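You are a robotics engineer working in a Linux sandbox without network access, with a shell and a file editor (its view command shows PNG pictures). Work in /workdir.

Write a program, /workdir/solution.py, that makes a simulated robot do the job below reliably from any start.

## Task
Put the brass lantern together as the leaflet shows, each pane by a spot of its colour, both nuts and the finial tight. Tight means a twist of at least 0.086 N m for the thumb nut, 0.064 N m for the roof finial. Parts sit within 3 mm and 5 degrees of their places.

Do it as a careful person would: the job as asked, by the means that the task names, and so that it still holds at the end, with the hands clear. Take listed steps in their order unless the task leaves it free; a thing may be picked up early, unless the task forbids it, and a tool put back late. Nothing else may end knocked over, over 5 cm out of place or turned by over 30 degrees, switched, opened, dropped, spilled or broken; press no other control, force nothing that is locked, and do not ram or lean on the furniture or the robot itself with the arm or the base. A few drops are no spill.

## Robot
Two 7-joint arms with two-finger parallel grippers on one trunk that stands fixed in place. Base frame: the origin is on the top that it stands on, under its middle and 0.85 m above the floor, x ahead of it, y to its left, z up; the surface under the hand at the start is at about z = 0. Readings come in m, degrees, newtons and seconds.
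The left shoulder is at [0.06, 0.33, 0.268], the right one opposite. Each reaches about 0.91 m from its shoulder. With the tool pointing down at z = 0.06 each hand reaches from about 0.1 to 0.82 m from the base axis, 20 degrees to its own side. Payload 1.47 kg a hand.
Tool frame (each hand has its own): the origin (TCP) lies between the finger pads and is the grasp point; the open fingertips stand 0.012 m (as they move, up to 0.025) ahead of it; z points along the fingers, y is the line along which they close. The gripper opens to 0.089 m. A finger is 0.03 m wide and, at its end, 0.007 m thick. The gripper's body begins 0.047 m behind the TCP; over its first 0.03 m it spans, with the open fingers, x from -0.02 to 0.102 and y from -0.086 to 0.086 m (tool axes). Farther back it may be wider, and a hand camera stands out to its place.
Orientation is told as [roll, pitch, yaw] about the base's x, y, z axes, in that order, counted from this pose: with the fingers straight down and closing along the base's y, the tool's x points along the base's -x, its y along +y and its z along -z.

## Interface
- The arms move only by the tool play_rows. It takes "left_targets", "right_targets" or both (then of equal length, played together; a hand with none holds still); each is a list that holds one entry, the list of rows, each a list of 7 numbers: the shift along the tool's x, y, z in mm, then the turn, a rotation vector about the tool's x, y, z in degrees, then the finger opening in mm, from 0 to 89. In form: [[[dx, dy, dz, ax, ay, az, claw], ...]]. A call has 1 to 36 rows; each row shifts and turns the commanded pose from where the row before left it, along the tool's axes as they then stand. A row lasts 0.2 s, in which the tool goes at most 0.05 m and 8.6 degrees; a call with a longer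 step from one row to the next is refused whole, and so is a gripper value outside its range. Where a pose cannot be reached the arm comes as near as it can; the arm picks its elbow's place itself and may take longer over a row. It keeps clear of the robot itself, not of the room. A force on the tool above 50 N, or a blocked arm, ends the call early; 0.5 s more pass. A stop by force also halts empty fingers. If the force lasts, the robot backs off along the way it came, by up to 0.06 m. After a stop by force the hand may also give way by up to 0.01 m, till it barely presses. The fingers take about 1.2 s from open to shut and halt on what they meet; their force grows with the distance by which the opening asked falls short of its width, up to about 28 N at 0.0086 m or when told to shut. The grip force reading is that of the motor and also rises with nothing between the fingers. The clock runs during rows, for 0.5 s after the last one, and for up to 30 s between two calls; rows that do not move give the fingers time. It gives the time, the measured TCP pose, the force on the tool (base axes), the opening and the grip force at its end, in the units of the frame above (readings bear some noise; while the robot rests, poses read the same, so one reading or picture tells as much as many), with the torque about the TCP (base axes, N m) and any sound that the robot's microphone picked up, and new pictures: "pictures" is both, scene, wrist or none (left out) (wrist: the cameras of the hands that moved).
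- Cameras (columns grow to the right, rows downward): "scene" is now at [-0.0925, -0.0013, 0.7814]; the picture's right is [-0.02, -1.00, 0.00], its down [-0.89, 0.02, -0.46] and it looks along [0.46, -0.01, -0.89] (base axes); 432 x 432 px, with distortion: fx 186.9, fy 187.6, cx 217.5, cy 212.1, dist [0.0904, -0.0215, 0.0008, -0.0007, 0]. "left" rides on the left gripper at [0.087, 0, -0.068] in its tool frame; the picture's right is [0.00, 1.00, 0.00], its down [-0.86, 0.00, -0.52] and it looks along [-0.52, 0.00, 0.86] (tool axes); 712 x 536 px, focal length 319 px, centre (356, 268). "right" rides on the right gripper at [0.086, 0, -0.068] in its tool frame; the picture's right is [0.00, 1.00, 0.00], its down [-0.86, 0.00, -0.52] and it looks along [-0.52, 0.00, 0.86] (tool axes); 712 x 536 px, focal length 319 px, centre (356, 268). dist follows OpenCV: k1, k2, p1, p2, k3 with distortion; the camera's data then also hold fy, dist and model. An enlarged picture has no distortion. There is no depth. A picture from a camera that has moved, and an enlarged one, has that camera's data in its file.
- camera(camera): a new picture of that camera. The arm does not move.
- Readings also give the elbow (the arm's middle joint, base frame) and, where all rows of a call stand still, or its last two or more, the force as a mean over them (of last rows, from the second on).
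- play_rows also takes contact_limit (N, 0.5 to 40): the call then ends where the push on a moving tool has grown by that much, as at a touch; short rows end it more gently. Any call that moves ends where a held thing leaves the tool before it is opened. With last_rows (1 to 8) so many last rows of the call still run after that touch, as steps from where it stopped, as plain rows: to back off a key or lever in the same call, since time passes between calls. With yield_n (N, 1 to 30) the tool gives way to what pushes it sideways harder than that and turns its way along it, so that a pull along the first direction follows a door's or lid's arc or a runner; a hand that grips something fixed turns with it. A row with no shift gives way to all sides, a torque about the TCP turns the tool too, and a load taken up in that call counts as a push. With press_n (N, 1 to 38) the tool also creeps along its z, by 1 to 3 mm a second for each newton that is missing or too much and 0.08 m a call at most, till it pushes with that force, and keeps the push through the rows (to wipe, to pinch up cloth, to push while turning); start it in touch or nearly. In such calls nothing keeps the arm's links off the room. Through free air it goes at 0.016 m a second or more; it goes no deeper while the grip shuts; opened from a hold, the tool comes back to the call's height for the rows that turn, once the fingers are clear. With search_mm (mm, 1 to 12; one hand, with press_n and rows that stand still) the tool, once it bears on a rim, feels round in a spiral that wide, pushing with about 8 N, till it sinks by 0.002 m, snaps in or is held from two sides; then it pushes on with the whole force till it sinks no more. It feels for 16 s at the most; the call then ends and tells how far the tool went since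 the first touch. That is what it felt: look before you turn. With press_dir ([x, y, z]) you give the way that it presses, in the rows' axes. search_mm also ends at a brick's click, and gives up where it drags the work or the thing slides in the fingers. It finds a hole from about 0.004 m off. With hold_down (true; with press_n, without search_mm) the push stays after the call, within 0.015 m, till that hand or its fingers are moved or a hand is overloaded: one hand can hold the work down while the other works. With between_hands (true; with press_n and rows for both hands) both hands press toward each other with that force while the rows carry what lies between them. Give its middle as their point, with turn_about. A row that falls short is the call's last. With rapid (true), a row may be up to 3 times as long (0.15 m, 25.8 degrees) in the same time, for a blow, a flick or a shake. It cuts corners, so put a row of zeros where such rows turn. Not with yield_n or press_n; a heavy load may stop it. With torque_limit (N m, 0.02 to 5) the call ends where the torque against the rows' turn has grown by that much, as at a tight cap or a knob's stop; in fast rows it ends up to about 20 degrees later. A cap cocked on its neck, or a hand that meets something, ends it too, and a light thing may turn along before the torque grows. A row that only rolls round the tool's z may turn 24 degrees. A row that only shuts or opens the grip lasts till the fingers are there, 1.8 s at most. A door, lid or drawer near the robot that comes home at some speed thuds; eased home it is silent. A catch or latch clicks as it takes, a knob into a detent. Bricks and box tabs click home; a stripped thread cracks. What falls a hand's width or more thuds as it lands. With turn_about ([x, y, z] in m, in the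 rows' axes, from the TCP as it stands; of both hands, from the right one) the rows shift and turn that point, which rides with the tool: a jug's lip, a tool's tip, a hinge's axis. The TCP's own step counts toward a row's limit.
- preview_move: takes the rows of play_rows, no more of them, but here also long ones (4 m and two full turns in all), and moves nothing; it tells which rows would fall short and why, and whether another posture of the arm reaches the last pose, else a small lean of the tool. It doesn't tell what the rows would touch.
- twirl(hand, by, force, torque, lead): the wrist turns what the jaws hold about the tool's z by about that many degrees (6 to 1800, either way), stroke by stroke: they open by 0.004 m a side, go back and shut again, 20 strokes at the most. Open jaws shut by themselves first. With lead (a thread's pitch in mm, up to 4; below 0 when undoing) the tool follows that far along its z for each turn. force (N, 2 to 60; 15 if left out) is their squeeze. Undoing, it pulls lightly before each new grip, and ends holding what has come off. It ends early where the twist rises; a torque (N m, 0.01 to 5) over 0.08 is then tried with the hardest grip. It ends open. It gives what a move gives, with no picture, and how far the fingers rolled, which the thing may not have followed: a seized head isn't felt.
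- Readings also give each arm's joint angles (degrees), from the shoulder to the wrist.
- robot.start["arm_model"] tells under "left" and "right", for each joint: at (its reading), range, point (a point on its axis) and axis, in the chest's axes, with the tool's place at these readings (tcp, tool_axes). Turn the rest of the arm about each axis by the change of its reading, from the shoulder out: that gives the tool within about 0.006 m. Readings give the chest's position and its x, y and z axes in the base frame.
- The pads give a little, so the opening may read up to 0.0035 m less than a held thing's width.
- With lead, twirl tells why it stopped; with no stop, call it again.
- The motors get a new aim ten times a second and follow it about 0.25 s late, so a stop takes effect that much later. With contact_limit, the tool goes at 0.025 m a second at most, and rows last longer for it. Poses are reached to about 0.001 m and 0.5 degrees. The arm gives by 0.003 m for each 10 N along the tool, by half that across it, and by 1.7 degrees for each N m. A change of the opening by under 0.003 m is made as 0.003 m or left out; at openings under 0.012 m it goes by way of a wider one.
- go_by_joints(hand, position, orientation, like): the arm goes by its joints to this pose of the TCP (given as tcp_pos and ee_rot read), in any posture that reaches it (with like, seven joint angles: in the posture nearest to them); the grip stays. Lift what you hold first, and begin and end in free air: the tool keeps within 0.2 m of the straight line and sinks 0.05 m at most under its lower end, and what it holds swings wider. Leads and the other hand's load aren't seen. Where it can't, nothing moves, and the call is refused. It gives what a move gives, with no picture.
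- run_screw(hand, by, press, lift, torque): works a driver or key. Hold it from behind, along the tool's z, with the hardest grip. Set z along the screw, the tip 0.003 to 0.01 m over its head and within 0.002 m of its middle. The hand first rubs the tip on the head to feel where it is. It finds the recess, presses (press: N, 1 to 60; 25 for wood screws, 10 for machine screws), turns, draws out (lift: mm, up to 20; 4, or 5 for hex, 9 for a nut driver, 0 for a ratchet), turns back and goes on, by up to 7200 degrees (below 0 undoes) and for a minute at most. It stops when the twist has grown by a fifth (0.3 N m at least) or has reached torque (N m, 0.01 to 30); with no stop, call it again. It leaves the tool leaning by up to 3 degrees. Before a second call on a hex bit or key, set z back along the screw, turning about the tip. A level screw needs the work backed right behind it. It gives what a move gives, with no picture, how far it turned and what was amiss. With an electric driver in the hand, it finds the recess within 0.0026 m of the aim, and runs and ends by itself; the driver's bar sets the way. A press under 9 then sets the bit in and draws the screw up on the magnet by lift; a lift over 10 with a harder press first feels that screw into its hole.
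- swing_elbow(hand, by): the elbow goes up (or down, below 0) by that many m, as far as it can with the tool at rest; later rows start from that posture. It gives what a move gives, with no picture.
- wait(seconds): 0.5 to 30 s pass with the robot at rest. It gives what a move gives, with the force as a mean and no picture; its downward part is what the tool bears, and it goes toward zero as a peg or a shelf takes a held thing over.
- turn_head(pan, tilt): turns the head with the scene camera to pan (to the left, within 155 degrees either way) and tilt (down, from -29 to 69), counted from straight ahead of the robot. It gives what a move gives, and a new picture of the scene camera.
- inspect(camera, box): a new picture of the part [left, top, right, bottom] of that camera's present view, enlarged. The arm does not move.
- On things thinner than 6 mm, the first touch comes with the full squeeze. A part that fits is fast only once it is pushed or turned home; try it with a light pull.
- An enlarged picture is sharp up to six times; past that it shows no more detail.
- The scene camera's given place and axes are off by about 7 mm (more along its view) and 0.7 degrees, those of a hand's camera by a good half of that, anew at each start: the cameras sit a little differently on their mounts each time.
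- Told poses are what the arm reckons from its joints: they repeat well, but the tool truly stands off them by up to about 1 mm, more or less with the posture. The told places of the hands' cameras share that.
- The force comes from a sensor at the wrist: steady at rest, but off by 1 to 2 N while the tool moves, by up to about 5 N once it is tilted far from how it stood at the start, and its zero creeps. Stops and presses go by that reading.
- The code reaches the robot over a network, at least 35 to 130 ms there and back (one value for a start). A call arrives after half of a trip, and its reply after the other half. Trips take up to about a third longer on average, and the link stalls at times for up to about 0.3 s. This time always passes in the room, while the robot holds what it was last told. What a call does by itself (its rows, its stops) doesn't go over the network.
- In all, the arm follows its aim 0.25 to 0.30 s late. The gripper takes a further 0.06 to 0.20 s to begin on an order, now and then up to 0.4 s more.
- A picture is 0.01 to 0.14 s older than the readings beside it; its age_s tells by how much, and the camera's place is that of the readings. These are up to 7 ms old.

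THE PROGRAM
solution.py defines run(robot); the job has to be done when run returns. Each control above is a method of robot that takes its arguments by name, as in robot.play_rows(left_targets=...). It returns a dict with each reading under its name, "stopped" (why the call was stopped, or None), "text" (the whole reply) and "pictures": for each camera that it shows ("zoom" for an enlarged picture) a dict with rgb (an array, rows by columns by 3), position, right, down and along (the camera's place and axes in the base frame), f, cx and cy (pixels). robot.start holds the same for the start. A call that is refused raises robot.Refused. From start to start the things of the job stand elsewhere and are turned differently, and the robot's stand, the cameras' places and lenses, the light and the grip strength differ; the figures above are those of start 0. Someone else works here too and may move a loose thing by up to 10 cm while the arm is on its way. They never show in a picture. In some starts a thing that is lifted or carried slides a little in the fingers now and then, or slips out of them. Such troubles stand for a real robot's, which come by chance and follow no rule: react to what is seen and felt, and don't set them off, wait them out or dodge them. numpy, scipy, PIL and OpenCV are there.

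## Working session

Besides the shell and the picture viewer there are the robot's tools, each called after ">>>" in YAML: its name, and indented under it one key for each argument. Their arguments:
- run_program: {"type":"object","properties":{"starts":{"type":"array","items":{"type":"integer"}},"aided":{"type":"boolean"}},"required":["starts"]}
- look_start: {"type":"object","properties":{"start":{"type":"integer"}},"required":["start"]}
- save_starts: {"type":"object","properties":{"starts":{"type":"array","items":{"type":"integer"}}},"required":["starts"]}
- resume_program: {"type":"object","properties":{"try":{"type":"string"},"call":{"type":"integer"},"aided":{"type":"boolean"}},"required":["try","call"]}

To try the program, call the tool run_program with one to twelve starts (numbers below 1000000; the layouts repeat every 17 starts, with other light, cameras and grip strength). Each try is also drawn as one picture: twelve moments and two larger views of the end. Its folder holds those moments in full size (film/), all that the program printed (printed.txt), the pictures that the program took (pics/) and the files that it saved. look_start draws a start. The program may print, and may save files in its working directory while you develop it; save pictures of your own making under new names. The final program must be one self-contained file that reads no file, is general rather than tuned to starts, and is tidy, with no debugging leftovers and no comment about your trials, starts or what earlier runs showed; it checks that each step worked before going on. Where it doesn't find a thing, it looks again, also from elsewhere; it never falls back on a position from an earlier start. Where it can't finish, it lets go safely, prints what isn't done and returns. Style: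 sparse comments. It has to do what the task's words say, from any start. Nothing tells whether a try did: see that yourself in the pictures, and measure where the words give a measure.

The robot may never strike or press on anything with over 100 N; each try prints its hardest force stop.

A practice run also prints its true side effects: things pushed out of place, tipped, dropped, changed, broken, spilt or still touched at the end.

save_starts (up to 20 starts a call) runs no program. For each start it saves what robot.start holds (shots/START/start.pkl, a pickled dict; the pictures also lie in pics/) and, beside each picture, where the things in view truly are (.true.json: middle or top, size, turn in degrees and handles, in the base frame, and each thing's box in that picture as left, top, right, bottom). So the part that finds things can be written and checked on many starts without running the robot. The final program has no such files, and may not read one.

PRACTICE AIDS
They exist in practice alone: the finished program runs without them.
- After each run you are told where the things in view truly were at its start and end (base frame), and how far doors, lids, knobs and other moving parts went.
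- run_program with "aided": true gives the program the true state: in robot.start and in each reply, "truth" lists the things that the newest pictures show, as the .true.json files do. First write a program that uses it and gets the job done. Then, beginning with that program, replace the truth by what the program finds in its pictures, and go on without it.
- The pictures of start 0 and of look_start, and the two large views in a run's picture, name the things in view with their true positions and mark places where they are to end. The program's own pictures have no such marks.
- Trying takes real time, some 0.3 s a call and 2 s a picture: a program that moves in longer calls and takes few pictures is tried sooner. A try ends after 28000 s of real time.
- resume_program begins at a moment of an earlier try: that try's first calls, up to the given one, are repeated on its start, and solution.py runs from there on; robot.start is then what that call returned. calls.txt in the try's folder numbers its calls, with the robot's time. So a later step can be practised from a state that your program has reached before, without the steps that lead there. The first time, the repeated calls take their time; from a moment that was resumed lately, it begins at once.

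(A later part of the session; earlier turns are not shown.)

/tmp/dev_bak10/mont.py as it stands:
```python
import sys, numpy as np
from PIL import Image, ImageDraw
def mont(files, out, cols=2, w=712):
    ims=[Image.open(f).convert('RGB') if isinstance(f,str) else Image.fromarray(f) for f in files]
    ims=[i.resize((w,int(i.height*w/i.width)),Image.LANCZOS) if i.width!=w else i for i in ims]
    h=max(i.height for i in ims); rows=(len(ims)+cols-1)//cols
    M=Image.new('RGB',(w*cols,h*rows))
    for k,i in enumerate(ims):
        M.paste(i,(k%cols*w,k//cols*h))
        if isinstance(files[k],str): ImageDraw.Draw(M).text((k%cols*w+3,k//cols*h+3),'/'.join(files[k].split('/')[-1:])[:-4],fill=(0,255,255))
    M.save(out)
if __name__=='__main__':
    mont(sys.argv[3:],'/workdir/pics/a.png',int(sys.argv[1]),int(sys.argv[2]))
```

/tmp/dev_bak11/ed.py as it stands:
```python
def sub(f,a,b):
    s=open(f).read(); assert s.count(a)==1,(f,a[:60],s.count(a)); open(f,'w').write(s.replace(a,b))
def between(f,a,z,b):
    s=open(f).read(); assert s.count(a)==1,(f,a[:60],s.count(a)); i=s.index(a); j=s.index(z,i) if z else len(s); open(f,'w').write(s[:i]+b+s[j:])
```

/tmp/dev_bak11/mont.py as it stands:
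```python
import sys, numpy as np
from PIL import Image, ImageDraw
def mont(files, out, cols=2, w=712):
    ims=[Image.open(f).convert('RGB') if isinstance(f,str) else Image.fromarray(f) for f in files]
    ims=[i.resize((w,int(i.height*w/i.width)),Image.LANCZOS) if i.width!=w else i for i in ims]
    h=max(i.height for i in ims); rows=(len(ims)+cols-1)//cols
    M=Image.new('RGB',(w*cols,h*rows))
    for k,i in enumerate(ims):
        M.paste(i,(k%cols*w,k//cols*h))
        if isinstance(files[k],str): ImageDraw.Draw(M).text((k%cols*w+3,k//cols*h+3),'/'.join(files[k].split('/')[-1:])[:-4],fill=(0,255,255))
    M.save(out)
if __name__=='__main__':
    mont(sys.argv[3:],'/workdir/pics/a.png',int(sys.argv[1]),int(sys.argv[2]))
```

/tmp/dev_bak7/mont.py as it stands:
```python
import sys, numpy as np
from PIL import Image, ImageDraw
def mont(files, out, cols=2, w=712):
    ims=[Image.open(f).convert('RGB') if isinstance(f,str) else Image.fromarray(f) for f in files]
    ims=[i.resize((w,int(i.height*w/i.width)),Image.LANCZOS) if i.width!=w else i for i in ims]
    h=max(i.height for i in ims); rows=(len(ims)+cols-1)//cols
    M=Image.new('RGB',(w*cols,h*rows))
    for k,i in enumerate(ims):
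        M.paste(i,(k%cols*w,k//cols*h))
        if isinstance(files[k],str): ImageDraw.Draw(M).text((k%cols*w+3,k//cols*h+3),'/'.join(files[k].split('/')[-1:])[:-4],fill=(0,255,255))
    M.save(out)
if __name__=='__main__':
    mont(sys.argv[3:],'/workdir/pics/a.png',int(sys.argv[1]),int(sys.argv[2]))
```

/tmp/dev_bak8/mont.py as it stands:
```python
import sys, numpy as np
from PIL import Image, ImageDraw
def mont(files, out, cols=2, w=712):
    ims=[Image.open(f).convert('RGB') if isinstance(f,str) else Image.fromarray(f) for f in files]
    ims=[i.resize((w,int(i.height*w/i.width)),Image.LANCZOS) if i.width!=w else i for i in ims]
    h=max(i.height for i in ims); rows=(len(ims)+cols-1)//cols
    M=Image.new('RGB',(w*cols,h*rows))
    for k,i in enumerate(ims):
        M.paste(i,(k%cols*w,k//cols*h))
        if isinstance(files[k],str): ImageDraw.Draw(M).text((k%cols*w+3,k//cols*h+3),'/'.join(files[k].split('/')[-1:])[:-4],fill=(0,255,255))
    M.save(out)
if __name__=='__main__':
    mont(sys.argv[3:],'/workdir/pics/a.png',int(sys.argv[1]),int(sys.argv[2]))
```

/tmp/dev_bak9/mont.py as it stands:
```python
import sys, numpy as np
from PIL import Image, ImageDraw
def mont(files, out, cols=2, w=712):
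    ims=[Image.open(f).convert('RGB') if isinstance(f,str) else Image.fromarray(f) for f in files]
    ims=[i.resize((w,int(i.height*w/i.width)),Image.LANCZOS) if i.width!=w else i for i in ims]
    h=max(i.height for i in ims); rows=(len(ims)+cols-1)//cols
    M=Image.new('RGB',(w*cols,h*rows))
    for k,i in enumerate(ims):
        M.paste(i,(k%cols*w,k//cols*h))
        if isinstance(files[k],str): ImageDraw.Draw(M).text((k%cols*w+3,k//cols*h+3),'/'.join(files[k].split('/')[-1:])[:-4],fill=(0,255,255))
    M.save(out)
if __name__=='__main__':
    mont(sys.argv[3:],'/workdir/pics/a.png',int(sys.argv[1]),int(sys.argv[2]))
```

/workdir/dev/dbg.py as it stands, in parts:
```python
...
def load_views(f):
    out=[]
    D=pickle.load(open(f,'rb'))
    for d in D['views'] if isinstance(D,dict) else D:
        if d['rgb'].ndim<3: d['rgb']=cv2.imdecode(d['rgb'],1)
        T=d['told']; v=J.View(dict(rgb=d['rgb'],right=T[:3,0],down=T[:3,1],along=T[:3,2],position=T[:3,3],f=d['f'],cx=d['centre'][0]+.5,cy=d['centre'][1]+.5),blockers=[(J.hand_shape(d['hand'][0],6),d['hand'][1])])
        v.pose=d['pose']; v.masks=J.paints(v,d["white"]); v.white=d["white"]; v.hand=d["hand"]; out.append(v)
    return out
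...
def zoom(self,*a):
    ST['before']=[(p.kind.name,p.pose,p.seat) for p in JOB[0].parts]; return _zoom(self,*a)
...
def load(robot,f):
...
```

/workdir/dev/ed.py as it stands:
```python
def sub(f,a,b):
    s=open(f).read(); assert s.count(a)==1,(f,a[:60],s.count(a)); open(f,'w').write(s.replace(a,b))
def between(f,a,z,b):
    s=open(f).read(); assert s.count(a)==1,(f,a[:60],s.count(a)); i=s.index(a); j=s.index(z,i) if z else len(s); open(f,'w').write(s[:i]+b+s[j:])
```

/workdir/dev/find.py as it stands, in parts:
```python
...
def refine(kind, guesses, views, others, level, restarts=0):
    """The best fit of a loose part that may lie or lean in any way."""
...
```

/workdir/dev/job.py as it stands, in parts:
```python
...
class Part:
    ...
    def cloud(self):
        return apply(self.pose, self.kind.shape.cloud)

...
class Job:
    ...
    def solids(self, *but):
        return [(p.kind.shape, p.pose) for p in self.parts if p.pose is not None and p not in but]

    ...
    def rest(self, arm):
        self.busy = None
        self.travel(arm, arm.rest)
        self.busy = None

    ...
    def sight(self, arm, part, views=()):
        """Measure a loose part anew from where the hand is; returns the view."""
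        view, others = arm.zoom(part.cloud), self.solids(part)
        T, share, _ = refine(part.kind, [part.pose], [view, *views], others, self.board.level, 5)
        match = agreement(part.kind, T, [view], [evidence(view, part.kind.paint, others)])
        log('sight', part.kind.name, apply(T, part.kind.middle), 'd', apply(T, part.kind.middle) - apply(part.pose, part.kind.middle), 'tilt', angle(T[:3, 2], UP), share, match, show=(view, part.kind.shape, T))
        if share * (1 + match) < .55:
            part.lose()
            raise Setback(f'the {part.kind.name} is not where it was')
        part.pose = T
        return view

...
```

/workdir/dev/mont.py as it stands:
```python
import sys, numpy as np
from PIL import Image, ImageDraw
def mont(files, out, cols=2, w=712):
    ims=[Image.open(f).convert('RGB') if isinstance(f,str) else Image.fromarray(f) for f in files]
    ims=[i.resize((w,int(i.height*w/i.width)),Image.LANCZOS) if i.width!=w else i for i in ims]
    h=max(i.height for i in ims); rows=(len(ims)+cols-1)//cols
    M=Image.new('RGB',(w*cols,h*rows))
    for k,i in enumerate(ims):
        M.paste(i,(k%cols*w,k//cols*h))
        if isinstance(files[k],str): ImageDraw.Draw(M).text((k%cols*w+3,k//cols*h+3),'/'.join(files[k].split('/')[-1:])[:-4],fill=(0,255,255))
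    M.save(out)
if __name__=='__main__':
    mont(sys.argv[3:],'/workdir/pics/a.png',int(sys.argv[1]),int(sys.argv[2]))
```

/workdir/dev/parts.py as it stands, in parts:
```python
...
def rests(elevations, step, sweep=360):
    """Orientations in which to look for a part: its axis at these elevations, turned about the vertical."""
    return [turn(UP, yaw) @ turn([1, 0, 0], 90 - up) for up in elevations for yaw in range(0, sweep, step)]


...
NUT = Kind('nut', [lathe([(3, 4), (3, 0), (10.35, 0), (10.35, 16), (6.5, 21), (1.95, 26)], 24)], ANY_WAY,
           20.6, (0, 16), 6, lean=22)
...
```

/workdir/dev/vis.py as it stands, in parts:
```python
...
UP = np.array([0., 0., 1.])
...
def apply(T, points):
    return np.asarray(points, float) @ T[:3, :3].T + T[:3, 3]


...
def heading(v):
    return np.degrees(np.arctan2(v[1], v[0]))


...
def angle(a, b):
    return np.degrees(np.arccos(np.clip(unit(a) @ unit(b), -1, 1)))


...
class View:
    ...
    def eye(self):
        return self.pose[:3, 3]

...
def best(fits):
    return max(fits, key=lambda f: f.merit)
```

```bash
cd /workdir; awk -F/ '$1>=878' runs/055_start105/log.txt | cut -c1-230 | grep -v "SAVE\|twirl" | head -50; cd dev; python mont.py 4 1200 ../runs/055_start105/o0{69,70,71,85,87,90,96,97}.jpg
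```

```text
S100
S132
S152
S181
S202
S227
S250
S272
S295
S318
S340
S370
S393
S416
S440
S473
S497
S521
S550
S594
S616
S639
S667
S711
S760
S808
S873
878/2026 sight nut [0.4620 -0.0836 0.0132] d [-0.0048 0.0005 0.0002] tilt 1.923 0.2509 0.7498 #99
878 setback: the nut is not where it was 
907/2075 search [('nut', ([0.467, -0.085, 0.011], 84, 130))] 
S907
911/2090 sight nut [0.4670 -0.0853 0.0111] d [0.0001 0.0000 -0.0001] tilt 86.71 0.7876 0.9095 #100
915/2100 sight nut [0.4666 -0.0846 0.0102] d [-0.0003 0.0007 -0.0008] tilt 87.08 0.7886 0.7357 #101
915/2100 plan move nut right None [0.1945 0.0889 -0.9769] [0.3230 -0.2555 0.0223] [0.0 1.0 0.0] 34.9 
921/2132 sight nut [0.4665 -0.0847 0.0104] d [-0.0001 -0.0002 0.0002] tilt 87.02 0.7681 0.8781 #102
924/2138 grip nut 0.0205 [-0.0 0.9 -0.0 -0.4 0.2 -0.0] 
930/2155 hold nut [0.1 0.4 0.6 -0.0 -0.2 0.4] 0.5313 0.0201 #103
932/2159 lowered [-0.6013 -0.2025 0.3405] -0.3424 [-0.5000 -0.1000 0.5000] 
S934
937/2170 sight nut [0.3248 -0.2412 0.0230] d [0.0018 0.0013 0.0007] tilt 86.77 0.6866 0.965 #104
939/2174 sight nut [0.3249 -0.2420 0.0218] d [0.0000 -0.0008 -0.0012] tilt 86.94 0.6705 0.9531 #105
939/2174 plan move nut right 15 [0.0000 -0.2069 -0.9784] [0.3530 -0.2425 0.0155] [0.1710 -0.2962 0.9397] 6.29 
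943/2204 sight nut [0.3248 -0.2421 0.0221] d [-0.0000 -0.0000 0.0003] tilt 86.95 0.6732 0.9314 #106
946/2210 grip nut 0.0205 [0.4 -0.9 -0.4 0.1 -0.0 0.0] 
953/2228 hold nut [-0.7 0.0 -0.1 -0.4 -0.6 -0.7] 0.6686 0.0201 #107
955/2232 lowered [-0.3021 -0.3276 0.4140] -0.4786 [0.2000 0.2000 0.9000] 
S957
957/2235 plan seat nut right -30 -105.2 cost 2.36 tilt 0.0001146 
963/2252 sight nut [0.3534 -0.2442 0.0252] d [0.0004 -0.0017 0.0002] tilt 0.4538 0.7308 0.9371 #108
966/2258 grip nut 0.0208 [-0.2 -0.4 -0.3 -0.0 0.0 0.1] 
```

View /workdir/pics/a.png

```text
read_image /workdir/pics/a.png failed: ret.returncode=1, ret.stderr=b'convert: the picture is 4800x1806 pixels; each side may be at most 4096\n'
```

```bash
cd /workdir/dev; python mont.py 4 330 ../runs/055_start105/o0{69,70,71,85,87,90,96,97}.jpg ../runs/055_start105/o10{0,1}.jpg; sed -n 1,259p find.py
```

```text
from parts import *

# ---------------------------------------------------------------- finding things

CELL = 1.5 * MM
AREA = np.array([[.03, -.66], [.57, .66]])
GRID = np.stack(np.meshgrid(*(np.arange(a, b, CELL) for a, b in AREA.T), indexing='ij'), -1)


def white_of(view):
    """Log colour of the grey counter, which makes up much of an overview."""
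    tones = np.log(view.rgb[::3, ::3].reshape(-1, 3) + 4.)
    tones = tones[(tones[:, 1] > np.log(70)) & (tones.max(1) < np.log(245))]
    warmth = tones[:, 0] - tones[:, 2]
    grey = tones[np.abs(warmth - np.percentile(warmth, 25)) < .06]
    return np.median(grey - grey[:, 1:2], axis=0)


def paints(view, white):
    """Masks of the kit's materials, by colour ratios that shadows leave alone."""
    rgb = cv2.GaussianBlur(view.rgb.astype(np.float32), (0, 0), 1.)
    r, g, b = (np.log(rgb + 4) - white.astype(np.float32)).transpose(2, 0, 1)
    gold, warmth = g - b - .8 * (r - g), r - b
    masks = dict(brass=(gold > .4) & (r > g) & (r - g < .75), red=(r - g > .4) & (gold < 0),
                 green=(g - r > .06) & (g - b > .12), blue=(b - g > .12) & (b - r > .1),
                 wood=(gold > .08) & (gold < .4) & (warmth > .4))
    for colour in COLOURS:
        masks[colour] &= rgb.min(2) < 150
    wax = (warmth < .42) & (gold > .05) & (gold < .25) & (rgb[..., 1] > 50)
    masks['wax'] = cv2.morphologyEx(wax.astype(np.uint8), cv2.MORPH_OPEN, np.ones((5, 5), np.uint8)) > 0
    masks['ground'] = masks['wood'] | (np.abs(warmth) < .12) & (np.abs(gold) < .05) & (rgb[..., 1] < 200)
    return masks


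def silhouette(canvas, shape, T, to_pixels):
    for points, faces in shape.solids:
        if faces:
            hull = cv2.convexHull((to_pixels(apply(T, points)) * 8).clip(-1e5, 1e5).round().astype(np.int32))
            cv2.fillConvexPoly(canvas, hull, 1, shift=3)
    return canvas


def from_above(view, image, z):
    """The image as it falls on the level z, with rows along x and columns along y."""
    at = view.project(np.dstack([GRID[::8, ::8], np.full(GRID[::8, ::8].shape[:2], z)]))
    rows, columns = np.nonzero(((at > -200) & (at < view.size + 200)).all(2))
    if len(rows) < 20:
        return np.zeros(GRID.shape[:2], np.float32)
    H = cv2.findHomography(np.c_[columns, rows] * 8., at[rows, columns])[0]
    return cv2.warpPerspective(image.astype(np.float32), H, GRID.shape[1::-1],
                               flags=cv2.INTER_LINEAR | cv2.WARP_INVERSE_MAP)


class Board:
    """The wooden board; its frame has x across it and y along it."""

    def __init__(self, views):
        wood = np.max([from_above(view, view.masks['wood'], BOARD_TOP) for view in views], axis=0) > .5
        wood = cv2.morphologyEx(wood.astype(np.uint8), cv2.MORPH_OPEN, np.ones((7, 7), np.uint8))
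        labels = cv2.connectedComponents(cv2.dilate(wood, np.ones((15, 15), np.uint8)))[1] * wood
        cells = GRID[labels == np.bincount(labels[labels > 0], minlength=1).argmax()]
        corners = cv2.boxPoints(cv2.minAreaRect(cells.astype(np.float32)))
        across = min(corners[1] - corners[0], corners[2] - corners[1], key=np.linalg.norm)
        R = turn(UP, heading(across * np.sign(across[0])))
        low, high = np.percentile(cells @ R[:2, :2], [.3, 99.7], axis=0)
        self.half = (high - low) / 2 + MM
        self.pose = frame(R, R @ np.r_[(low + high) / 2, 0])

    def inside(self, points):
        """How far points lie within the board's rim (below 0: beyond it)."""
        return (self.half - np.abs(apply(inv(self.pose), points)[..., :2])).min(-1)

    def level(self, points, margin=-3 * MM):
        return np.where(self.inside(points) > -margin, BOARD_TOP, 0.)

    def rest(self, kind, R, xy):
        """Pose of a part that rests in orientation R with its middle over xy."""
        T = frame(R, np.r_[xy, 0] - R @ kind.middle)
        points = apply(T, kind.shape.cloud)
        return shift(z=(self.level(points) - points[:, 2]).max()) @ T


def evidence(view, paint, known):
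    """Per pixel: 1 where unexplained paint shows, -1 on bare ground, 0 where neither can be told."""
    covered = np.zeros(view.rgb.shape[:2], np.uint8)
    for shape, T in (*view.blockers, *known):
        silhouette(covered, shape, T, view.project)
    covered = cv2.dilate(covered, np.ones((7, 7), np.uint8)) > 0
    return np.where(covered, 0, np.where(view.masks[paint], 1., -1. * view.masks['ground'])).astype(np.float32)


def agreement(kind, T, views, images):
    """How well a part's silhouettes match the paint in the views' evidence, from 0 to 1."""
    painted, told = 0, 30
    for view, image in zip(views, images):
        if view.shows(apply(T, kind.middle)):
            body = silhouette(np.zeros(image.shape, np.uint8), kind.shape, T, view.project)
            inside, around = image[body > 0], image[halo(body, 1.5 * MM / view.pixel_size(T[:3, 3])) > 0]
            painted += (inside > 0).sum()
            told += (inside != 0).sum() + .2 * (inside == 0).sum() + (around > 0).sum()
    return painted / told


def halo(body, gap):
    inner, outer = (cv2.dilate(body, np.ones((2 * int(k * gap) + 1,) * 2, np.uint8)) for k in (1.3, 4.5))
    return outer - inner


def candidates(kind, views, images, board, orientations, zone, seeds):
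    """For each blob of paint within the zone, the poses whose silhouettes best cover it, one for each slope."""
    top = .02 if kind.large else np.median([np.ptp(kind.shape.points @ R[2]) for R in orientations])
    z = BOARD_TOP + top / 2
    layers = [from_above(view, image, z + dz * top) for dz in ((0, -.4, .4) if top > .04 else (0,))
              for view, image in zip(views, images)]
    paint = sum(m.clip(0) for m in layers) / np.maximum(sum(np.abs(m) for m in layers), 1)
    size = int(kind.radius / CELL)
    heat = zone * (cv2.blur(paint, (2 * size,) * 2) - cv2.blur(paint, (3 * size + 12,) * 2))
    reach = 8 + int(max(kind.radius, kind.height / 2 * (top < .04)) / CELL / 2)
    span = int(1.15 * np.linalg.norm(kind.shape.points - kind.middle, axis=1).max() / CELL) + 18
    maps = [np.pad(m, span + reach) for m in layers[:len(views)]]
    found = []
    while len(found) < seeds and heat.max() > (.01 if kind.flat else .03):
        i, j = np.unravel_index(heat.argmax(), heat.shape)
        cv2.circle(heat, (int(j), int(i)), size + 8, 0, -1)
        windows = [m[i:i + 2 * (span + reach) + 1, j:j + 2 * (span + reach) + 1] for m in maps]
        windows = [(view, w) for view, w in zip(views, windows) if (w[span:-span, span:-span] > 0).any()]
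        here = []
        for R in orientations:
            T = board.rest(kind, R, GRID[i, j])
            gain, area = np.zeros((2 * reach + 1,) * 2, np.float32), 1
            for view, window in windows:
                def to_cells(points):
                    ground = view.eye + (points - view.eye) * (z - view.eye[2]) / (points[:, 2:] - view.eye[2])
                    return ((ground[:, :2] - GRID[i, j]) / CELL + span)[:, ::-1]
                body = silhouette(np.zeros((2 * span + 1,) * 2, np.float32), kind.shape, T, to_cells)
                template = np.dstack([body, -halo(body, 1)])
                x, y, w, h = cv2.boundingRect(template.any(2).astype(np.uint8))
                part = window[y:y + h + 2 * reach, x:x + w + 2 * reach]
                gain += cv2.matchTemplate(np.dstack([part, part.clip(0)]), template[y:y + h, x:x + w], cv2.TM_CCORR)
                area += body.sum()
            step = np.array(np.unravel_index(gain.argmax(), gain.shape)) - reach
            here.append((gain.max() / np.sqrt(area * max(len(windows), 1)), R, GRID[i, j] + step * CELL))
        here.sort(key=lambda h: -h[0])
        tops = {tuple(abs(R[2]).round(1)): (gain, R, xy) for gain, R, xy in here[::-1] if gain > .6 * here[0][0] > 0}
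        found.append([board.rest(kind, R, xy) for _, R, xy in sorted(tops.values(), key=lambda h: -h[0])])
    return [guesses for guesses in found if guesses]


def sixth(kind, T, views, others=()):
    """The base and the roof look alike every 60 degrees, but for the long rods and their holes."""
    marks = ROD_TIPS if kind is BASE else ROOF_HOLES
    return max((T @ spin(a) for a in (0, 60, -60)),
               key=lambda P: fit(marks, P, views, spread(.7, .3), 1.5 * MM, others).merit)


def racked(kind, T):
    return kind.flat and abs(T[2, 2]) > .99


def refine(kind, guesses, views, others, level, restarts=0):
    """The best fit of a loose part that may lie or lean in any way."""
    views = [view for view in views if view.shows(apply(guesses[0], kind.middle), 0)]
    others = [(shape, T) for shape, T in others if np.linalg.norm((T - guesses[0])[:2, 3]) < .13]

    def fits(T, restarts):
        tilt = 1.5 if abs(T[2, 2]) > .998 and not kind.large else 15
        prior, pivot, around = spread(8, (tilt, tilt, tilt if kind.symmetry else .5)), shift(*kind.middle), others
        if racked(kind, T):
            prior, pivot, around = spread((8, 8, .01), (2, .01, 5)), np.eye(4), [*others, (RACK, T)]
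        points = apply(T, kind.shape.points)
        low = (points[:, 2] - level(points)).min() < 4 * MM
        grounded = not kind.symmetry or kind.flat and low and not racked(kind, T)
        steps = np.random.default_rng(0).normal(size=(restarts, 6)) * np.minimum(prior, spread(1.8, 2.5))
        return [fit(kind.shape, start, views, prior, 6 * MM, around, pivot, level if grounded else None,
                    500 if kind.large else 250) for start in (T, *(T @ pivot @ twist(s) @ inv(pivot) for s in steps))]

    found = best(f for T in guesses for f in fits(T, restarts))
    if kind in (CUP, CANDLE, NUT):
        found = best([found, *fits(found.pose @ shift(z=kind.band[1]) @ frame(DOWN), restarts // 2)])
    return found._replace(pose=sixth(kind, found.pose, views, others)) if kind is ROOF else found


def fill_paint(kind, T, views, images):
    """The pose near T at which a part's silhouettes best match the paint, whatever it rests on."""
    def moved(x):
        return T @ shift(*kind.middle) @ twist(x * spread(10, 15)) @ shift(*-kind.middle)
    options = dict(initial_simplex=np.vstack([np.zeros(6), np.eye(6)]), maxfev=200)
    return moved(minimize(lambda x: -agreement(kind, moved(x), views, images), np.zeros(6), method='Nelder-Mead',
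                          options=options).x)


def top_shown(kind, T, view):
    """The share of an upright pane's top edge along which its colour shows."""
    points = apply(T, [[(x * MM, y * MM, kind.height) for y in range(-3, 4)] for x in range(-18, 19, 3)])
    x, y = view.project(points).round().astype(int).clip(0, view.size - 1).T
    return view.masks[kind.paint][y, x].any(0).mean()


def pane_marks(kind, T, view):
    """Where the ends of a pane's coloured top and the foot of its edging show, as (point, seen) pairs in its frame."""
    colour = np.where(view.rgb.min(2) > 200, .5, view.masks[kind.paint] - 1. * view.masks['brass']).astype(np.float32)
    out, steps, marks = np.array([np.sign(apply(inv(T), view.eye)[0]), 0, 0]), np.arange(-80, 81), []
    for point, way in ((22 * out + 90.3 * UP, out), (93 * UP - 20.8 * out, -out), (22 * out + 2.7 * UP, -3 * UP)):
        line = (point + np.outer(steps * .2, way)) * MM
        at = view.project(apply(T, line + np.array([[[0, y * MM, 0]] for y in (-.6, 0, .6)]))).astype(np.float32)
        if way[2]:
            clear = np.tanh(view.strength(at, unit(at[:, -1:] - at[:, :1])).mean(0) / 2.5)
        else:
            profile = cv2.remap(colour, at[..., 0], at[..., 1], cv2.INTER_LINEAR, borderMode=cv2.BORDER_REPLICATE)
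            clear = np.convolve(np.pad(profile.mean(0), 8, 'edge'), np.sign(np.arange(-8, 9)) / 8, 'valid')
        clear = clear - np.abs(steps) / 400
        if clear.max() > .42:
            marks.append((point * MM, line[clear.argmax()]))
    return marks


def fit_marks(kind, T, view, prior):
    """Correct a pane seen edge-on within its own plane; None where its marks are missing or don't agree."""
    eye, top, rows, results = apply(inv(T), view.eye), shift(z=kind.height), [], []
    for point, seen in pane_marks(kind, T, view):
        normal = unit(np.cross(seen - eye, [0, 1, 0]))
        rows.append(np.r_[normal, np.cross(point - top[:3, 3], normal), normal @ (seen - point)] / (.4 * MM))
    for used in (used for count in (2, 3) for used in itertools.combinations(rows, count)):
        system = np.vstack([np.c_[np.diag(1 / prior), np.zeros(6)], *used])
        step, misfit, *_ = np.linalg.lstsq(system[:, :6], system[:, 6], rcond=None)
        results.append((misfit.sum() + 16 * (3 - len(used)), step))
    misfit, step = min(results, key=lambda r: r[0], default=(np.inf, None))
    log('marks', [row[6] * .4 for row in rows], misfit)
    return T @ top @ twist(step) @ inv(top) if misfit < 26 else None


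def find(wanted, views, board, known, zone):
    """(kind, pose) pairs for as many of the wanted kinds as can be told, beside the known (shape, pose) pairs."""
    wanted, known, found = list(wanted), list(known), []
    passes = [([kind], 1, 3, .25) for kind in wanted if kind.large]
    for kinds, depth, spare, least in passes + [(SMALL, 1, 3, .4)] * (len(wanted) > 8) + [(SMALL, 2, 9, .25)]:
        fits = []
        for kind in (kind for kind in kinds if kind in wanted):
            images = [evidence(view, kind.paint, known) for view in views]
            for guesses in (guesses for orientations in kind.orientations[:depth] for guesses in
                            candidates(kind, views, images, board, orientations, zone, wanted.count(kind) + spare)):
                if kind.flat and not racked(kind, guesses[0]):
                    guesses = sorted((fill_paint(kind, T, views, images) for T in guesses),
                                     key=lambda T: -agreement(kind, T, views, images))
                if agreement(kind, guesses[0], views, images) > .3:
                    T, share, _ = refine(kind, guesses, views, known, board.level)
                    fits.append((share * agreement(kind, T, views, images), share, kind, T))
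        for _, share, kind, T in sorted(fits, key=lambda f: -f[0]):
            if kind in wanted:
                match = agreement(kind, T, views, [evidence(view, kind.paint, known) for view in views])
                find.log.append((kind.name, apply(T, kind.middle), share, match))
                if match > .45 and share * match > least:
                    if racked(kind, T):
                        T = refine(kind, [T], views, known, board.level, 10).pose
                    wanted.remove(kind)
                    known.append((kind.shape, T))
                    found.append((kind, T))
    return found
find.log=[]
```

View /workdir/pics/a.png

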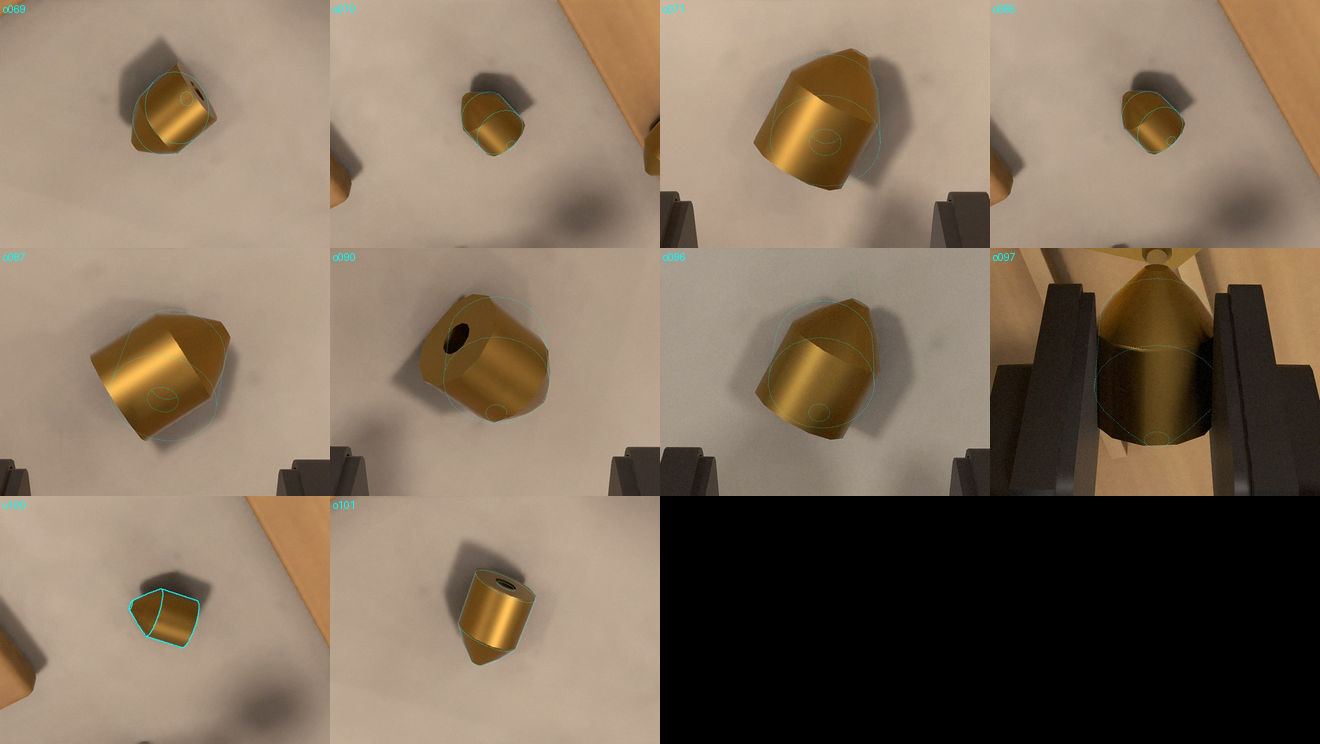

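```bash
cd /workdir/dev; cat parts.py | sed -n 1,109p; cat dbg.py; cat t_nut2.py
```

```text
from vis import *

# ---------------------------------------------------------------- the kit

BOARD_TOP = 12 * MM
ROD_CIRCLE, PANE_CIRCLE, SPOT_CIRCLE = 66 * MM, 57.2 * MM, 37 * MM
FLOOR, CROWN_SEAT, ROOF_SEAT, SHORT_ROD_TOP, ROD_TOP = 16 * MM, 91 * MM, 99 * MM, 104 * MM, 126 * MM
ROOF_PLATE, NECK_TOP, STUD_TOP = 14.3 * MM, 64.3 * MM, 74.6 * MM
PANE_HALF = 22 * MM
PITCH, THREAD = 1., 6 * MM
COLOURS = ('red', 'green', 'blue')


def corner(k):
    return spin(60 * k) @ shift(ROD_CIRCLE)


def side(k):
    return spin(60 * k + 30)


def base_solids():
    solids = [lathe([(81, 0), (81, 4.8)], 6), lathe([(78.2, 4.8), (78.2, 16)], 6),
              lathe([(22, 16), (22, 21.5), (19, 21.5), (17.8, 20.3), (17.8, 16.1)], 24)]
    for k in range(6):
        tip = [(2.85, 124.4), (2, 125.6)] if k % 3 == 0 else [(2.85, 100.5), (1, 103.9)]
        solids.append(placed(lathe([(2.85, 16), *tip], 10), corner(k)))
        solids += [placed(box(x, (-22.1, 22.1), (16, 21.7)), side(k)) for x in ((49.2, 53.4), (61.4, 65.4))]
        solids.append(placed(circle(8.85, 16), side(k) @ shift(SPOT_CIRCLE)))
    return solids


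def crown_solids():
    boss = lathe([(3.9, 0), (9.5, 0), (9.5, 8), (3.9, 8), (3.9, .1)], 14)
    bars = [box(x, (-27, 27), (0, 8)) for x in ((46.5, 52.5), (61.7, 67.7))]
    return [placed(boss, corner(k)) for k in range(6)] + [placed(bar, side(k)) for k in range(6) for bar in bars]


def roof_solids():
    dome = [(38 * np.cos(t), 14.3 + 35.6 * np.sin(t)) for t in np.linspace(0, 1.28, 6)]
    return [lathe([(76.6, 0), (76.6, 11.3)], 6), lathe([(78, 11.3), (78, 14.3)], 6), lathe(dome, 24),
            lathe([(11, 48.4), (11, 64.3)]), lathe([(2.9, 64.3), (2.9, 73.4), (1.7, 74.6)], 10),
            *(placed(circle(4.1, 14.3), corner(k)) for k in (0, 3))]


def pane_solids():
    rings = [box((-x, x), (-y, y), [z])[0] for x, y, z in ((20.8, .8, 0), (22, 2, 2.7), (22, 2, 90.3), (20.8, .8, 93))]
    lines = [(-20, 2.7), (20, 2.7), (20, 90.3), (-20, 90.3)], [(0, 22.5), (12.3, 46.5), (0, 70.5), (-12.3, 46.5)]
    return [(np.vstack(rings), lathe([(1, 0)] * 4, 4)[1]),
            *((np.array([(x, y, z) for x, z in line]) * MM, []) for line in lines for y in (-2, 2))]


def rests(elevations, step, sweep=360):
    """Orientations in which to look for a part: its axis at these elevations, turned about the vertical."""
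    return [turn(UP, yaw) @ turn([1, 0, 0], 90 - up) for up in elevations for yaw in range(0, sweep, step)]


class Kind:
    """A type of part, with its sizes in mm.

    It is gripped across `width` within the `band` of heights above its foot; from above, the fingertips come down to
    the height `tip`, leaning by `tilt` degrees at most. It rights itself from a tilt of `lean` degrees and looks the
    same every `symmetry` degrees.
    """

    def __init__(self, name, solids, orientations, width=0, band=(0, 0), tip=0, tilt=0, lean=0, symmetry=0,
                 reversible=False, paint='brass'):
        self.name, self.shape, self.orientations, self.paint = name, Shape(*solids), orientations, paint
        self.width, self.band, self.tip, self.lean = width * MM, np.array(band) * MM, tip * MM, lean
        self.tilt, self.symmetry, self.reversible = tilt, symmetry, reversible
        self.height = self.shape.points[:, 2].max()
        self.radius = np.linalg.norm(self.shape.points[:, :2], axis=1).max()
        self.middle, self.large, self.flat = np.array([0, 0, self.height / 2]), self.radius > .05, paint in COLOURS


def upended(kind):
    return shift(z=kind.height) @ frame(DOWN)


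ANY_WAY = [[np.eye(3)] + rests([55], 45) + rests([0], 15) + rests([25, -25], 30)]
LEVEL = [rests([90], 6, 60)]
BASE = Kind('base', base_solids(), LEVEL, 5.7, tip=96, symmetry=180)
ROOF = Kind('roof', roof_solids(), LEVEL, 22, tip=51, symmetry=180)
CROWN = Kind('crown', crown_solids(), LEVEL, 21.2, tip=1.5, symmetry=60, reversible=True)
CUP = Kind('cup', [lathe([(17, 0), (17, 24), (13.3, 24), (11.75, 22.4), (11.75, 3.5)], 24)], ANY_WAY,
           34, (0, 24), 10, tilt=16, lean=15)
CANDLE = Kind('candle', [lathe([(11, 0), (11, 50)], 24), lathe([(.6, 50), (.6, 57)], 6)], ANY_WAY,
              22, (0, 50), 28, tilt=25, lean=3, paint='wax')
COLUMN = Kind('column', [lathe([(3.6, 8), (3.6, 1), (4.5, 0), (7.45, 0), (7.45, 5.5), (6.3, 8.6), (6.3, 29.5),
                                (7.5, 37.5), (6.3, 45.5), (6.3, 66.4), (7.45, 69.5), (7.45, 75), (4.5, 75),
                                (3.6, 74), (3.6, 67)], 16)],
              [[np.eye(3)], rests([0], 10, 180) + rests([20], 15)], 15, (33, 75), 54, tilt=25, reversible=True)
NUT = Kind('nut', [lathe([(3, 4), (3, 0), (10.35, 0), (10.35, 16), (6.5, 21), (1.95, 26)], 24)], ANY_WAY,
           20.6, (0, 16), 6, lean=22)
FINIAL = Kind('finial', [lathe([(3.3, 4), (3.3, 0), (9, 0), (9, 12.25)], 24),
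                         lathe([(9, 12.25), (14.45, 17.2), (14.45, 28.4), (5.65, 35.4)], 24),
                         lathe([(5.65, 35.4), (2, 44.7)], 24)], ANY_WAY, 28.9, (17, 28), 12, lean=6)
FALLEN = rests([0], 10, 180) + rests([60, 25], 15) + [R @ turn(UP, 90) for R in rests([0], 10, 180)]
PANES = {colour: Kind(colour + ' pane', pane_solids(), [rests([90], 10, 180), FALLEN], 4, (0, 93), 82,
                      tilt=33, symmetry=180, reversible=True, paint=colour) for colour in COLOURS}
SMALL = [*PANES.values(), COLUMN, CUP, FINIAL, NUT, CANDLE]
TORQUES = {NUT: .15, FINIAL: .12}
KIT = [BASE, ROOF, CROWN, *SMALL, *PANES.values(), *[COLUMN] * 5, NUT]
ROD_TIPS = Shape(*(placed(lathe([(2.85, 107), (2.85, 124.4), (2, 125.6)], 10), corner(k)) for k in (0, 3)))
ROOF_HOLES = Shape(*(placed(lathe([(4.1, 14.3), (4.1, 14.4)]), corner(k)) for k in (0, 3)))
STUD = Shape(lathe([(2.85, -10), (2.85, -1.3), (2, 0)], 16))
RACK = Shape(*(box((-25, 25), (y - 3, y + 3), (0, 14)) for y in (-5.5, 5.5)))
PEG = Shape(lathe([(3, 0), (3, 6), (1, 9)], 8))
RAILS = Shape(*(box((x - 5, x + 5), (-78, 78), (-8, 0)) for x in (-27, 27)))
"""dev harness: logging, overlays, state saving for resume"""
import os; os.environ['OMP_NUM_THREADS']='1'
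import sys,time,pickle,builtins,traceback
import numpy as np, cv2
cv2.setNumThreads(1)
np.set_printoptions(precision=4,suppress=True,linewidth=200)
ST=dict(n=0,calls=0,t=0)
def fmt(a):
    if isinstance(a,(float,np.floating)): return '%.4g'%a
    if isinstance(a,np.ndarray): return '['+' '.join('%.4f'%x if np.abs(a).max()<1 and len(a)<4 else '%.1f'%x for x in a.ravel())+']'
    if isinstance(a,list): return '['+' '.join(fmt(x) for x in a)+']'
    return str(a)
def note(*a):
    with open('log.txt','a') as f: print(*a,file=f)
def pack(v): return dict(rgb=cv2.imencode('.png',v.rgb)[1],told=v.told,pose=v.pose,f=v.f,centre=v.centre,white=v.white,hand=v.hand)
def log(*a,show=None,views=None):
    tag=''
    if a==('SAVE',): return save(JOB[0])
    if views: return pickle.dump(dict(views=[pack(v) for v in views]),open('views%04d.pkl'%ST['calls'],'wb'))
    if show:
        from vis import apply
        view,shape,T=show; im=(255*(view.rgb/255.)**.8).astype(np.uint8); p,_=view.outline(shape,T,500)
        for x,y in view.project(apply(T,p)): cv2.circle(im,(int(round(x)),int(round(y))),0 if len(p)>300 else 1,(0,255,255),-1)
        pickle.dump(dict(views=[pack(view)],T=T,what=a[:2],before=ST.get('before')),open('o%03d.pkl'%(ST['n']+1),'wb'))
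        ST['n']+=1; tag='#%d'%ST['n']; cv2.imwrite('o%03d.jpg'%ST['n'],im[...,::-1],[1,88])
    note('%d/%.0f'%(ST['calls'],ST['t']),*map(fmt,a),tag)
builtins.log=log
class Proxy:
    def __init__(s,r): s._r=r; s.start=r.start; s.Refused=r.Refused
    def __getattr__(s,n):
        f=getattr(s._r,n)
        def g(**k):
            ST['calls']+=1; r=f(**k); ST['t']=r.get('t',ST['t'])
            if r.get('stopped') and n!='twirl' and 'changed by as much as was asked' not in r['stopped']: log('  stop',n,r['stopped'][:150].replace('the force on the tool changed by as much as was asked; the commanded pose now lies on the row','TOUCH|').split('|')[0])
            if n=='play_rows' and r.get('stopped') and (h:='left' if 'left_targets' in k else 'right'): ST['last']=(r[h+'_tcp_pos'],r[h+'_ft_force'],r[h+'_moment'],r[h+'_joint angles'])
            for key in r:
                if 'sound' in key or 'heard' in key: log('  sound',r[key])
            return r
        return g
import job as J
J.print=lambda *a:(print(ST["calls"],a[0][:110]),note(ST["calls"],*a,ST.get("last") if "met some" in a[0] or "way" in a[0] else "")) if len(a)==1 and isinstance(a[0],str) else print(*a)
_view=J.Arm.view
def view(self,box):
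    v=_view(self,box); v.white=self.white; v.hand=(round(self.width*1000),self.pose); return v
J.Arm.view=view
def load_views(f):
    out=[]
    D=pickle.load(open(f,'rb'))
    for d in D['views'] if isinstance(D,dict) else D:
        if d['rgb'].ndim<3: d['rgb']=cv2.imdecode(d['rgb'],1)
        T=d['told']; v=J.View(dict(rgb=d['rgb'],right=T[:3,0],down=T[:3,1],along=T[:3,2],position=T[:3,3],f=d['f'],cx=d['centre'][0]+.5,cy=d['centre'][1]+.5),blockers=[(J.hand_shape(d['hand'][0],6),d['hand'][1])])
        v.pose=d['pose']; v.masks=J.paints(v,d["white"]); v.white=d["white"]; v.hand=d["hand"]; out.append(v)
    return out
_zoom=J.Arm.zoom
def zoom(self,*a):
    ST['before']=[(p.kind.name,p.pose,p.seat) for p in JOB[0].parts]; return _zoom(self,*a)
J.Arm.zoom=zoom
JOB=[None]; _init=J.Job.__init__
def init(self,r): _init(self,r); JOB[0]=self
J.Job.__init__=init
KINDS=[J.BASE,J.ROOF,J.CROWN,*J.SMALL]
def save(job):
    d=dict(ST=dict(ST),start=job.arms[0].robot.start,job={k:v for k,v in job.__dict__.items() if k not in('arms','parts','base','busy','shunned','load','lookouts','intent')},busy=job.arms.index(job.busy) if job.busy else None,
      parts=[{k:v for k,v in p.__dict__.items() if k not in('kind','probes')} for p in job.parts],arms=[{k:v for k,v in a.__dict__.items() if k!='robot'} for a in job.arms])
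    pickle.dump(d,open('state%04d.pkl'%ST['calls'],'wb')); note('S%d'%ST['calls'])
def load(robot,f):
    d=pickle.load(open(f,'rb')); ST.update(d['ST']); now=robot.start; robot.start=d['start']; job=J.Job(robot); job.__dict__.update(d["job"])
    for p,x in zip(job.parts,d['parts']):
        p.__dict__.update(x)
        if p.pose is None and p.last_seen is None: p.last_seen=x.get('rack') if x.get('rack') is None else x['rack'][:3,3]
    if 'rack' not in x:
        import glob
        first=d if 'states/' in f else pickle.load(open(sorted(glob.glob(os.path.dirname(f)+'/state*.pkl'))[0],'rb'))
        for p,x in zip(job.parts,first['parts']):
            if x['pose'] is not None and J.racked(p.kind,x['pose']): p.rack=x['pose']
    for a,x in zip(job.arms,d['arms']): a.__dict__.update(x)
    job.busy=None if d['busy'] is None else job.arms[d['busy']]
    return job

CHAOS={}
J.PATIENCE=10
_pick=J.Job.pick
def pick(self,arm,part,grasp,views=()):
    load=_pick(self,arm,part,grasp,views); todo=CHAOS.get(part.kind.name.split()[-1])
    if todo and (h:=todo.pop(0)):
        h,dx,dy=(*np.atleast_1d(h),0,0)[:3]
        arm.line(J.shift(z=h-J.LIFT)@arm.aim); arm.line(J.shift(dx,dy,0)@arm.aim); log('CHAOS drop',part.kind.name,h)
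        arm.claw=grasp.width+.012; arm.play([np.zeros(6)]*4); arm.claw=0; arm.play([np.zeros(6)]*2)
    return load
J.Job.pick=pick
def start_no(): return int(os.getcwd().split('start')[-1])
from dbg import *
from dims import big
from job import *
from mont import mont
R='/workdir/runs/021_start0/'
board=pickle.load(open(R+'state0457.pkl','rb'))['job']['board']
ims=[]
for ns in ([65],[66,65],[67,65,66],[67],[69],[70],[70,69],[71],[71,69,70],[73],[77],[78],[79],[79,78,77],[81],[82],[83]):
    vs=[load_views(R+'o%03d.pkl'%n)[0] for n in ns]; T=pickle.load(open(R+'o%03d.pkl'%ns[0],'rb'))['T']
    P,s=refine(NUT,variants(NUT,T),vs,[],board.level,5)
    print(ns,apply(P,[0,0,.008])*1e3,round(angle(P[:3,2],UP),1),round(heading(P[:3,2]),1),round(s,2))
```

```bash
cd /workdir; for k in nut finial cup candle column; do echo $k; grep -h " sight $k " runs/05[45]_start*/log.txt | awk '{print $(NF-2)}' | sort -n | awk '{a[NR]=$1} END{print NR, a[1],a[2],a[3],a[int(NR*.03)+1],a[int(NR*.06)+1],a[int(NR*.1)+1],a[int(NR*.25)],a[int(NR*.5)]}'; done; grep " sight \(nut\|finial\|cup\|candle\|column\) " runs/05[45]_start*/log.txt | awk '$(NF-2)<.5' | cut -c1-200 | grep -v start105 | head -50
```

```text
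nut
319 0.02124 0.02259 0.02314 0.3195 0.4281 0.6497 0.6878 0.7253
finial
151 0.01092 0.02354 0.508 0.5646 0.597 0.6203 0.6558 0.6847
cup
56 0.488 0.6028 0.6322 0.6028 0.6471 0.6504 0.6955 0.7501
candle
42 0.5202 0.5266 0.5326 0.5266 0.5326 0.5557 0.6037 0.6961
column
160 0.6557 0.6693 0.6698 0.672 0.6954 0.7093 0.738 0.7913
runs/054_start88/log.txt:80/195 sight cup [0.1608 0.1932 0.0186] d [-0.0000 0.0000 0.0001] tilt 33.09 0.488 0 #3
runs/054_start91/log.txt:534/1112 sight nut [0.3608 -0.2472 0.0250] d [-0.0039 0.0055 -0.0000] tilt 177.1 0.02314 0 #69
runs/054_start93/log.txt:780/1910 sight finial [0.3625 -0.1616 0.0343] d [-0.0000 0.0008 -0.0001] tilt 0.1992 0.01092 0 #101
runs/055_start100/log.txt:504/1099 sight nut [0.3624 -0.1667 0.0256] d [0.0004 0.0032 0.0006] tilt 3.143 0.02259 0 #67
runs/055_start106/log.txt:660/1439 sight nut [0.3446 -0.3008 0.0252] d [0.0009 -0.0001 0.0002] tilt 1.495 0.02739 0 #82
runs/055_start108/log.txt:604/1444 sight nut [0.3636 -0.1628 0.0251] d [0.0006 -0.0008 0.0001] tilt 0.8987 0.02124 0 #78
runs/055_start97/log.txt:726/1868 sight finial [0.3206 -0.3902 0.0345] d [-0.0009 0.0023 0.0001] tilt 0.4429 0.02354 0 #96
```

```bash
cd /workdir/dev; cp -r /workdir/dev /tmp/dev_bak12; python - <<'E'
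from ed import *
sub('job.py','''        view, others = arm.zoom(part.cloud), self.solids(part)
        T, share, _ = refine(part.kind, [part.pose], [view, *views], others, self.board.level, 5)
''','''        view, others = arm.zoom(part.cloud), self.solids(part)
        T, share, _ = found = refine(part.kind, [part.pose], [view, *views], others, self.board.level, 5)
        if share < .5 and not part.kind.symmetry:
            guesses = [self.board.rest(part.kind, R, part.cloud.mean(0)[:2]) for R in (np.eye(3), *rests([0], 30))]
            T, share, _ = best([found, refine(part.kind, guesses, [view, *views], others, self.board.level)])
''')
E
cat > t_nut3.py <<'E'
from dbg import *
from job import *
R='/workdir/runs/055_start105/'
board=pickle.load(open(R+'state0550.pkl','rb'))['job']['board']
for ns in ([69],[70,69],[71,69,70],[85],[86,85],[87,85,86],[88],[91],[94],[96,94,95],[99]):
    vs=[load_views(R+'o%03d.pkl'%n)[0] for n in ns]; D=pickle.load(open(R+'o%03d.pkl'%ns[0],'rb')); T=D['T']
    B=min((p for k,p,s in D['before'] if k=='nut' and p is not None),key=lambda p:np.linalg.norm((p-T)[:3,3]))
    t=time.time()
    f0=refine(NUT,[B],vs,[],board.level,5)
    g=[board.rest(NUT,R_,apply(B,NUT.shape.cloud).mean(0)[:2]) for R_ in (np.eye(3),*rests([0],30))]
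    P,s,_=best([f0,refine(NUT,g,vs,[],board.level)])
    print(ns,round(f0.share,2),apply(P,NUT.middle)*1e3,round(angle(P[:3,2],UP),1),round(heading(P[:3,2]),1),round(s,2),round(time.time()-t,1))
E
python t_nut3.py; grep -n "def best" -A8 vis.py
```

```text
[69] 0.37 [461.348  -83.5615  10.91  ] 87.4 -81.0 0.8 0.8
[70, 69] 0.37 [462.1252 -83.993    9.8624] 87.4 -81.0 0.79 1.3
[71, 69, 70] 0.3 [461.6606 -83.9729  10.4631] 87.3 -80.8 0.79 2.3
[85] 0.43 [462.3448 -84.7954  10.9066] 87.3 -81.5 0.78 0.8
[86, 85] 0.38 [462.2345 -83.971    9.8409] 87.4 -81.1 0.79 1.5
[87, 85, 86] 0.3 [461.8685 -83.9549  10.3663] 87.4 -80.9 0.76 2.0
[88] 0.37 [461.4015 -83.7224  10.9342] 87.3 -81.1 0.8 0.8
[91] 0.37 [462.297  -83.8709  10.9186] 87.4 -81.1 0.79 0.8
[94] 0.34 [464.6594 -84.3516  10.888 ] 87.4 -79.6 0.79 0.8
[96, 94, 95] 0.29 [464.723  -84.5199  10.7305] 87.4 -79.6 0.79 1.9
[99] 0.25 [464.3475 -84.7299  10.756 ] 87.1 -52.2 0.7 0.8
311:def best(fits):
312-    return max(fits, key=lambda f: f.merit)
```

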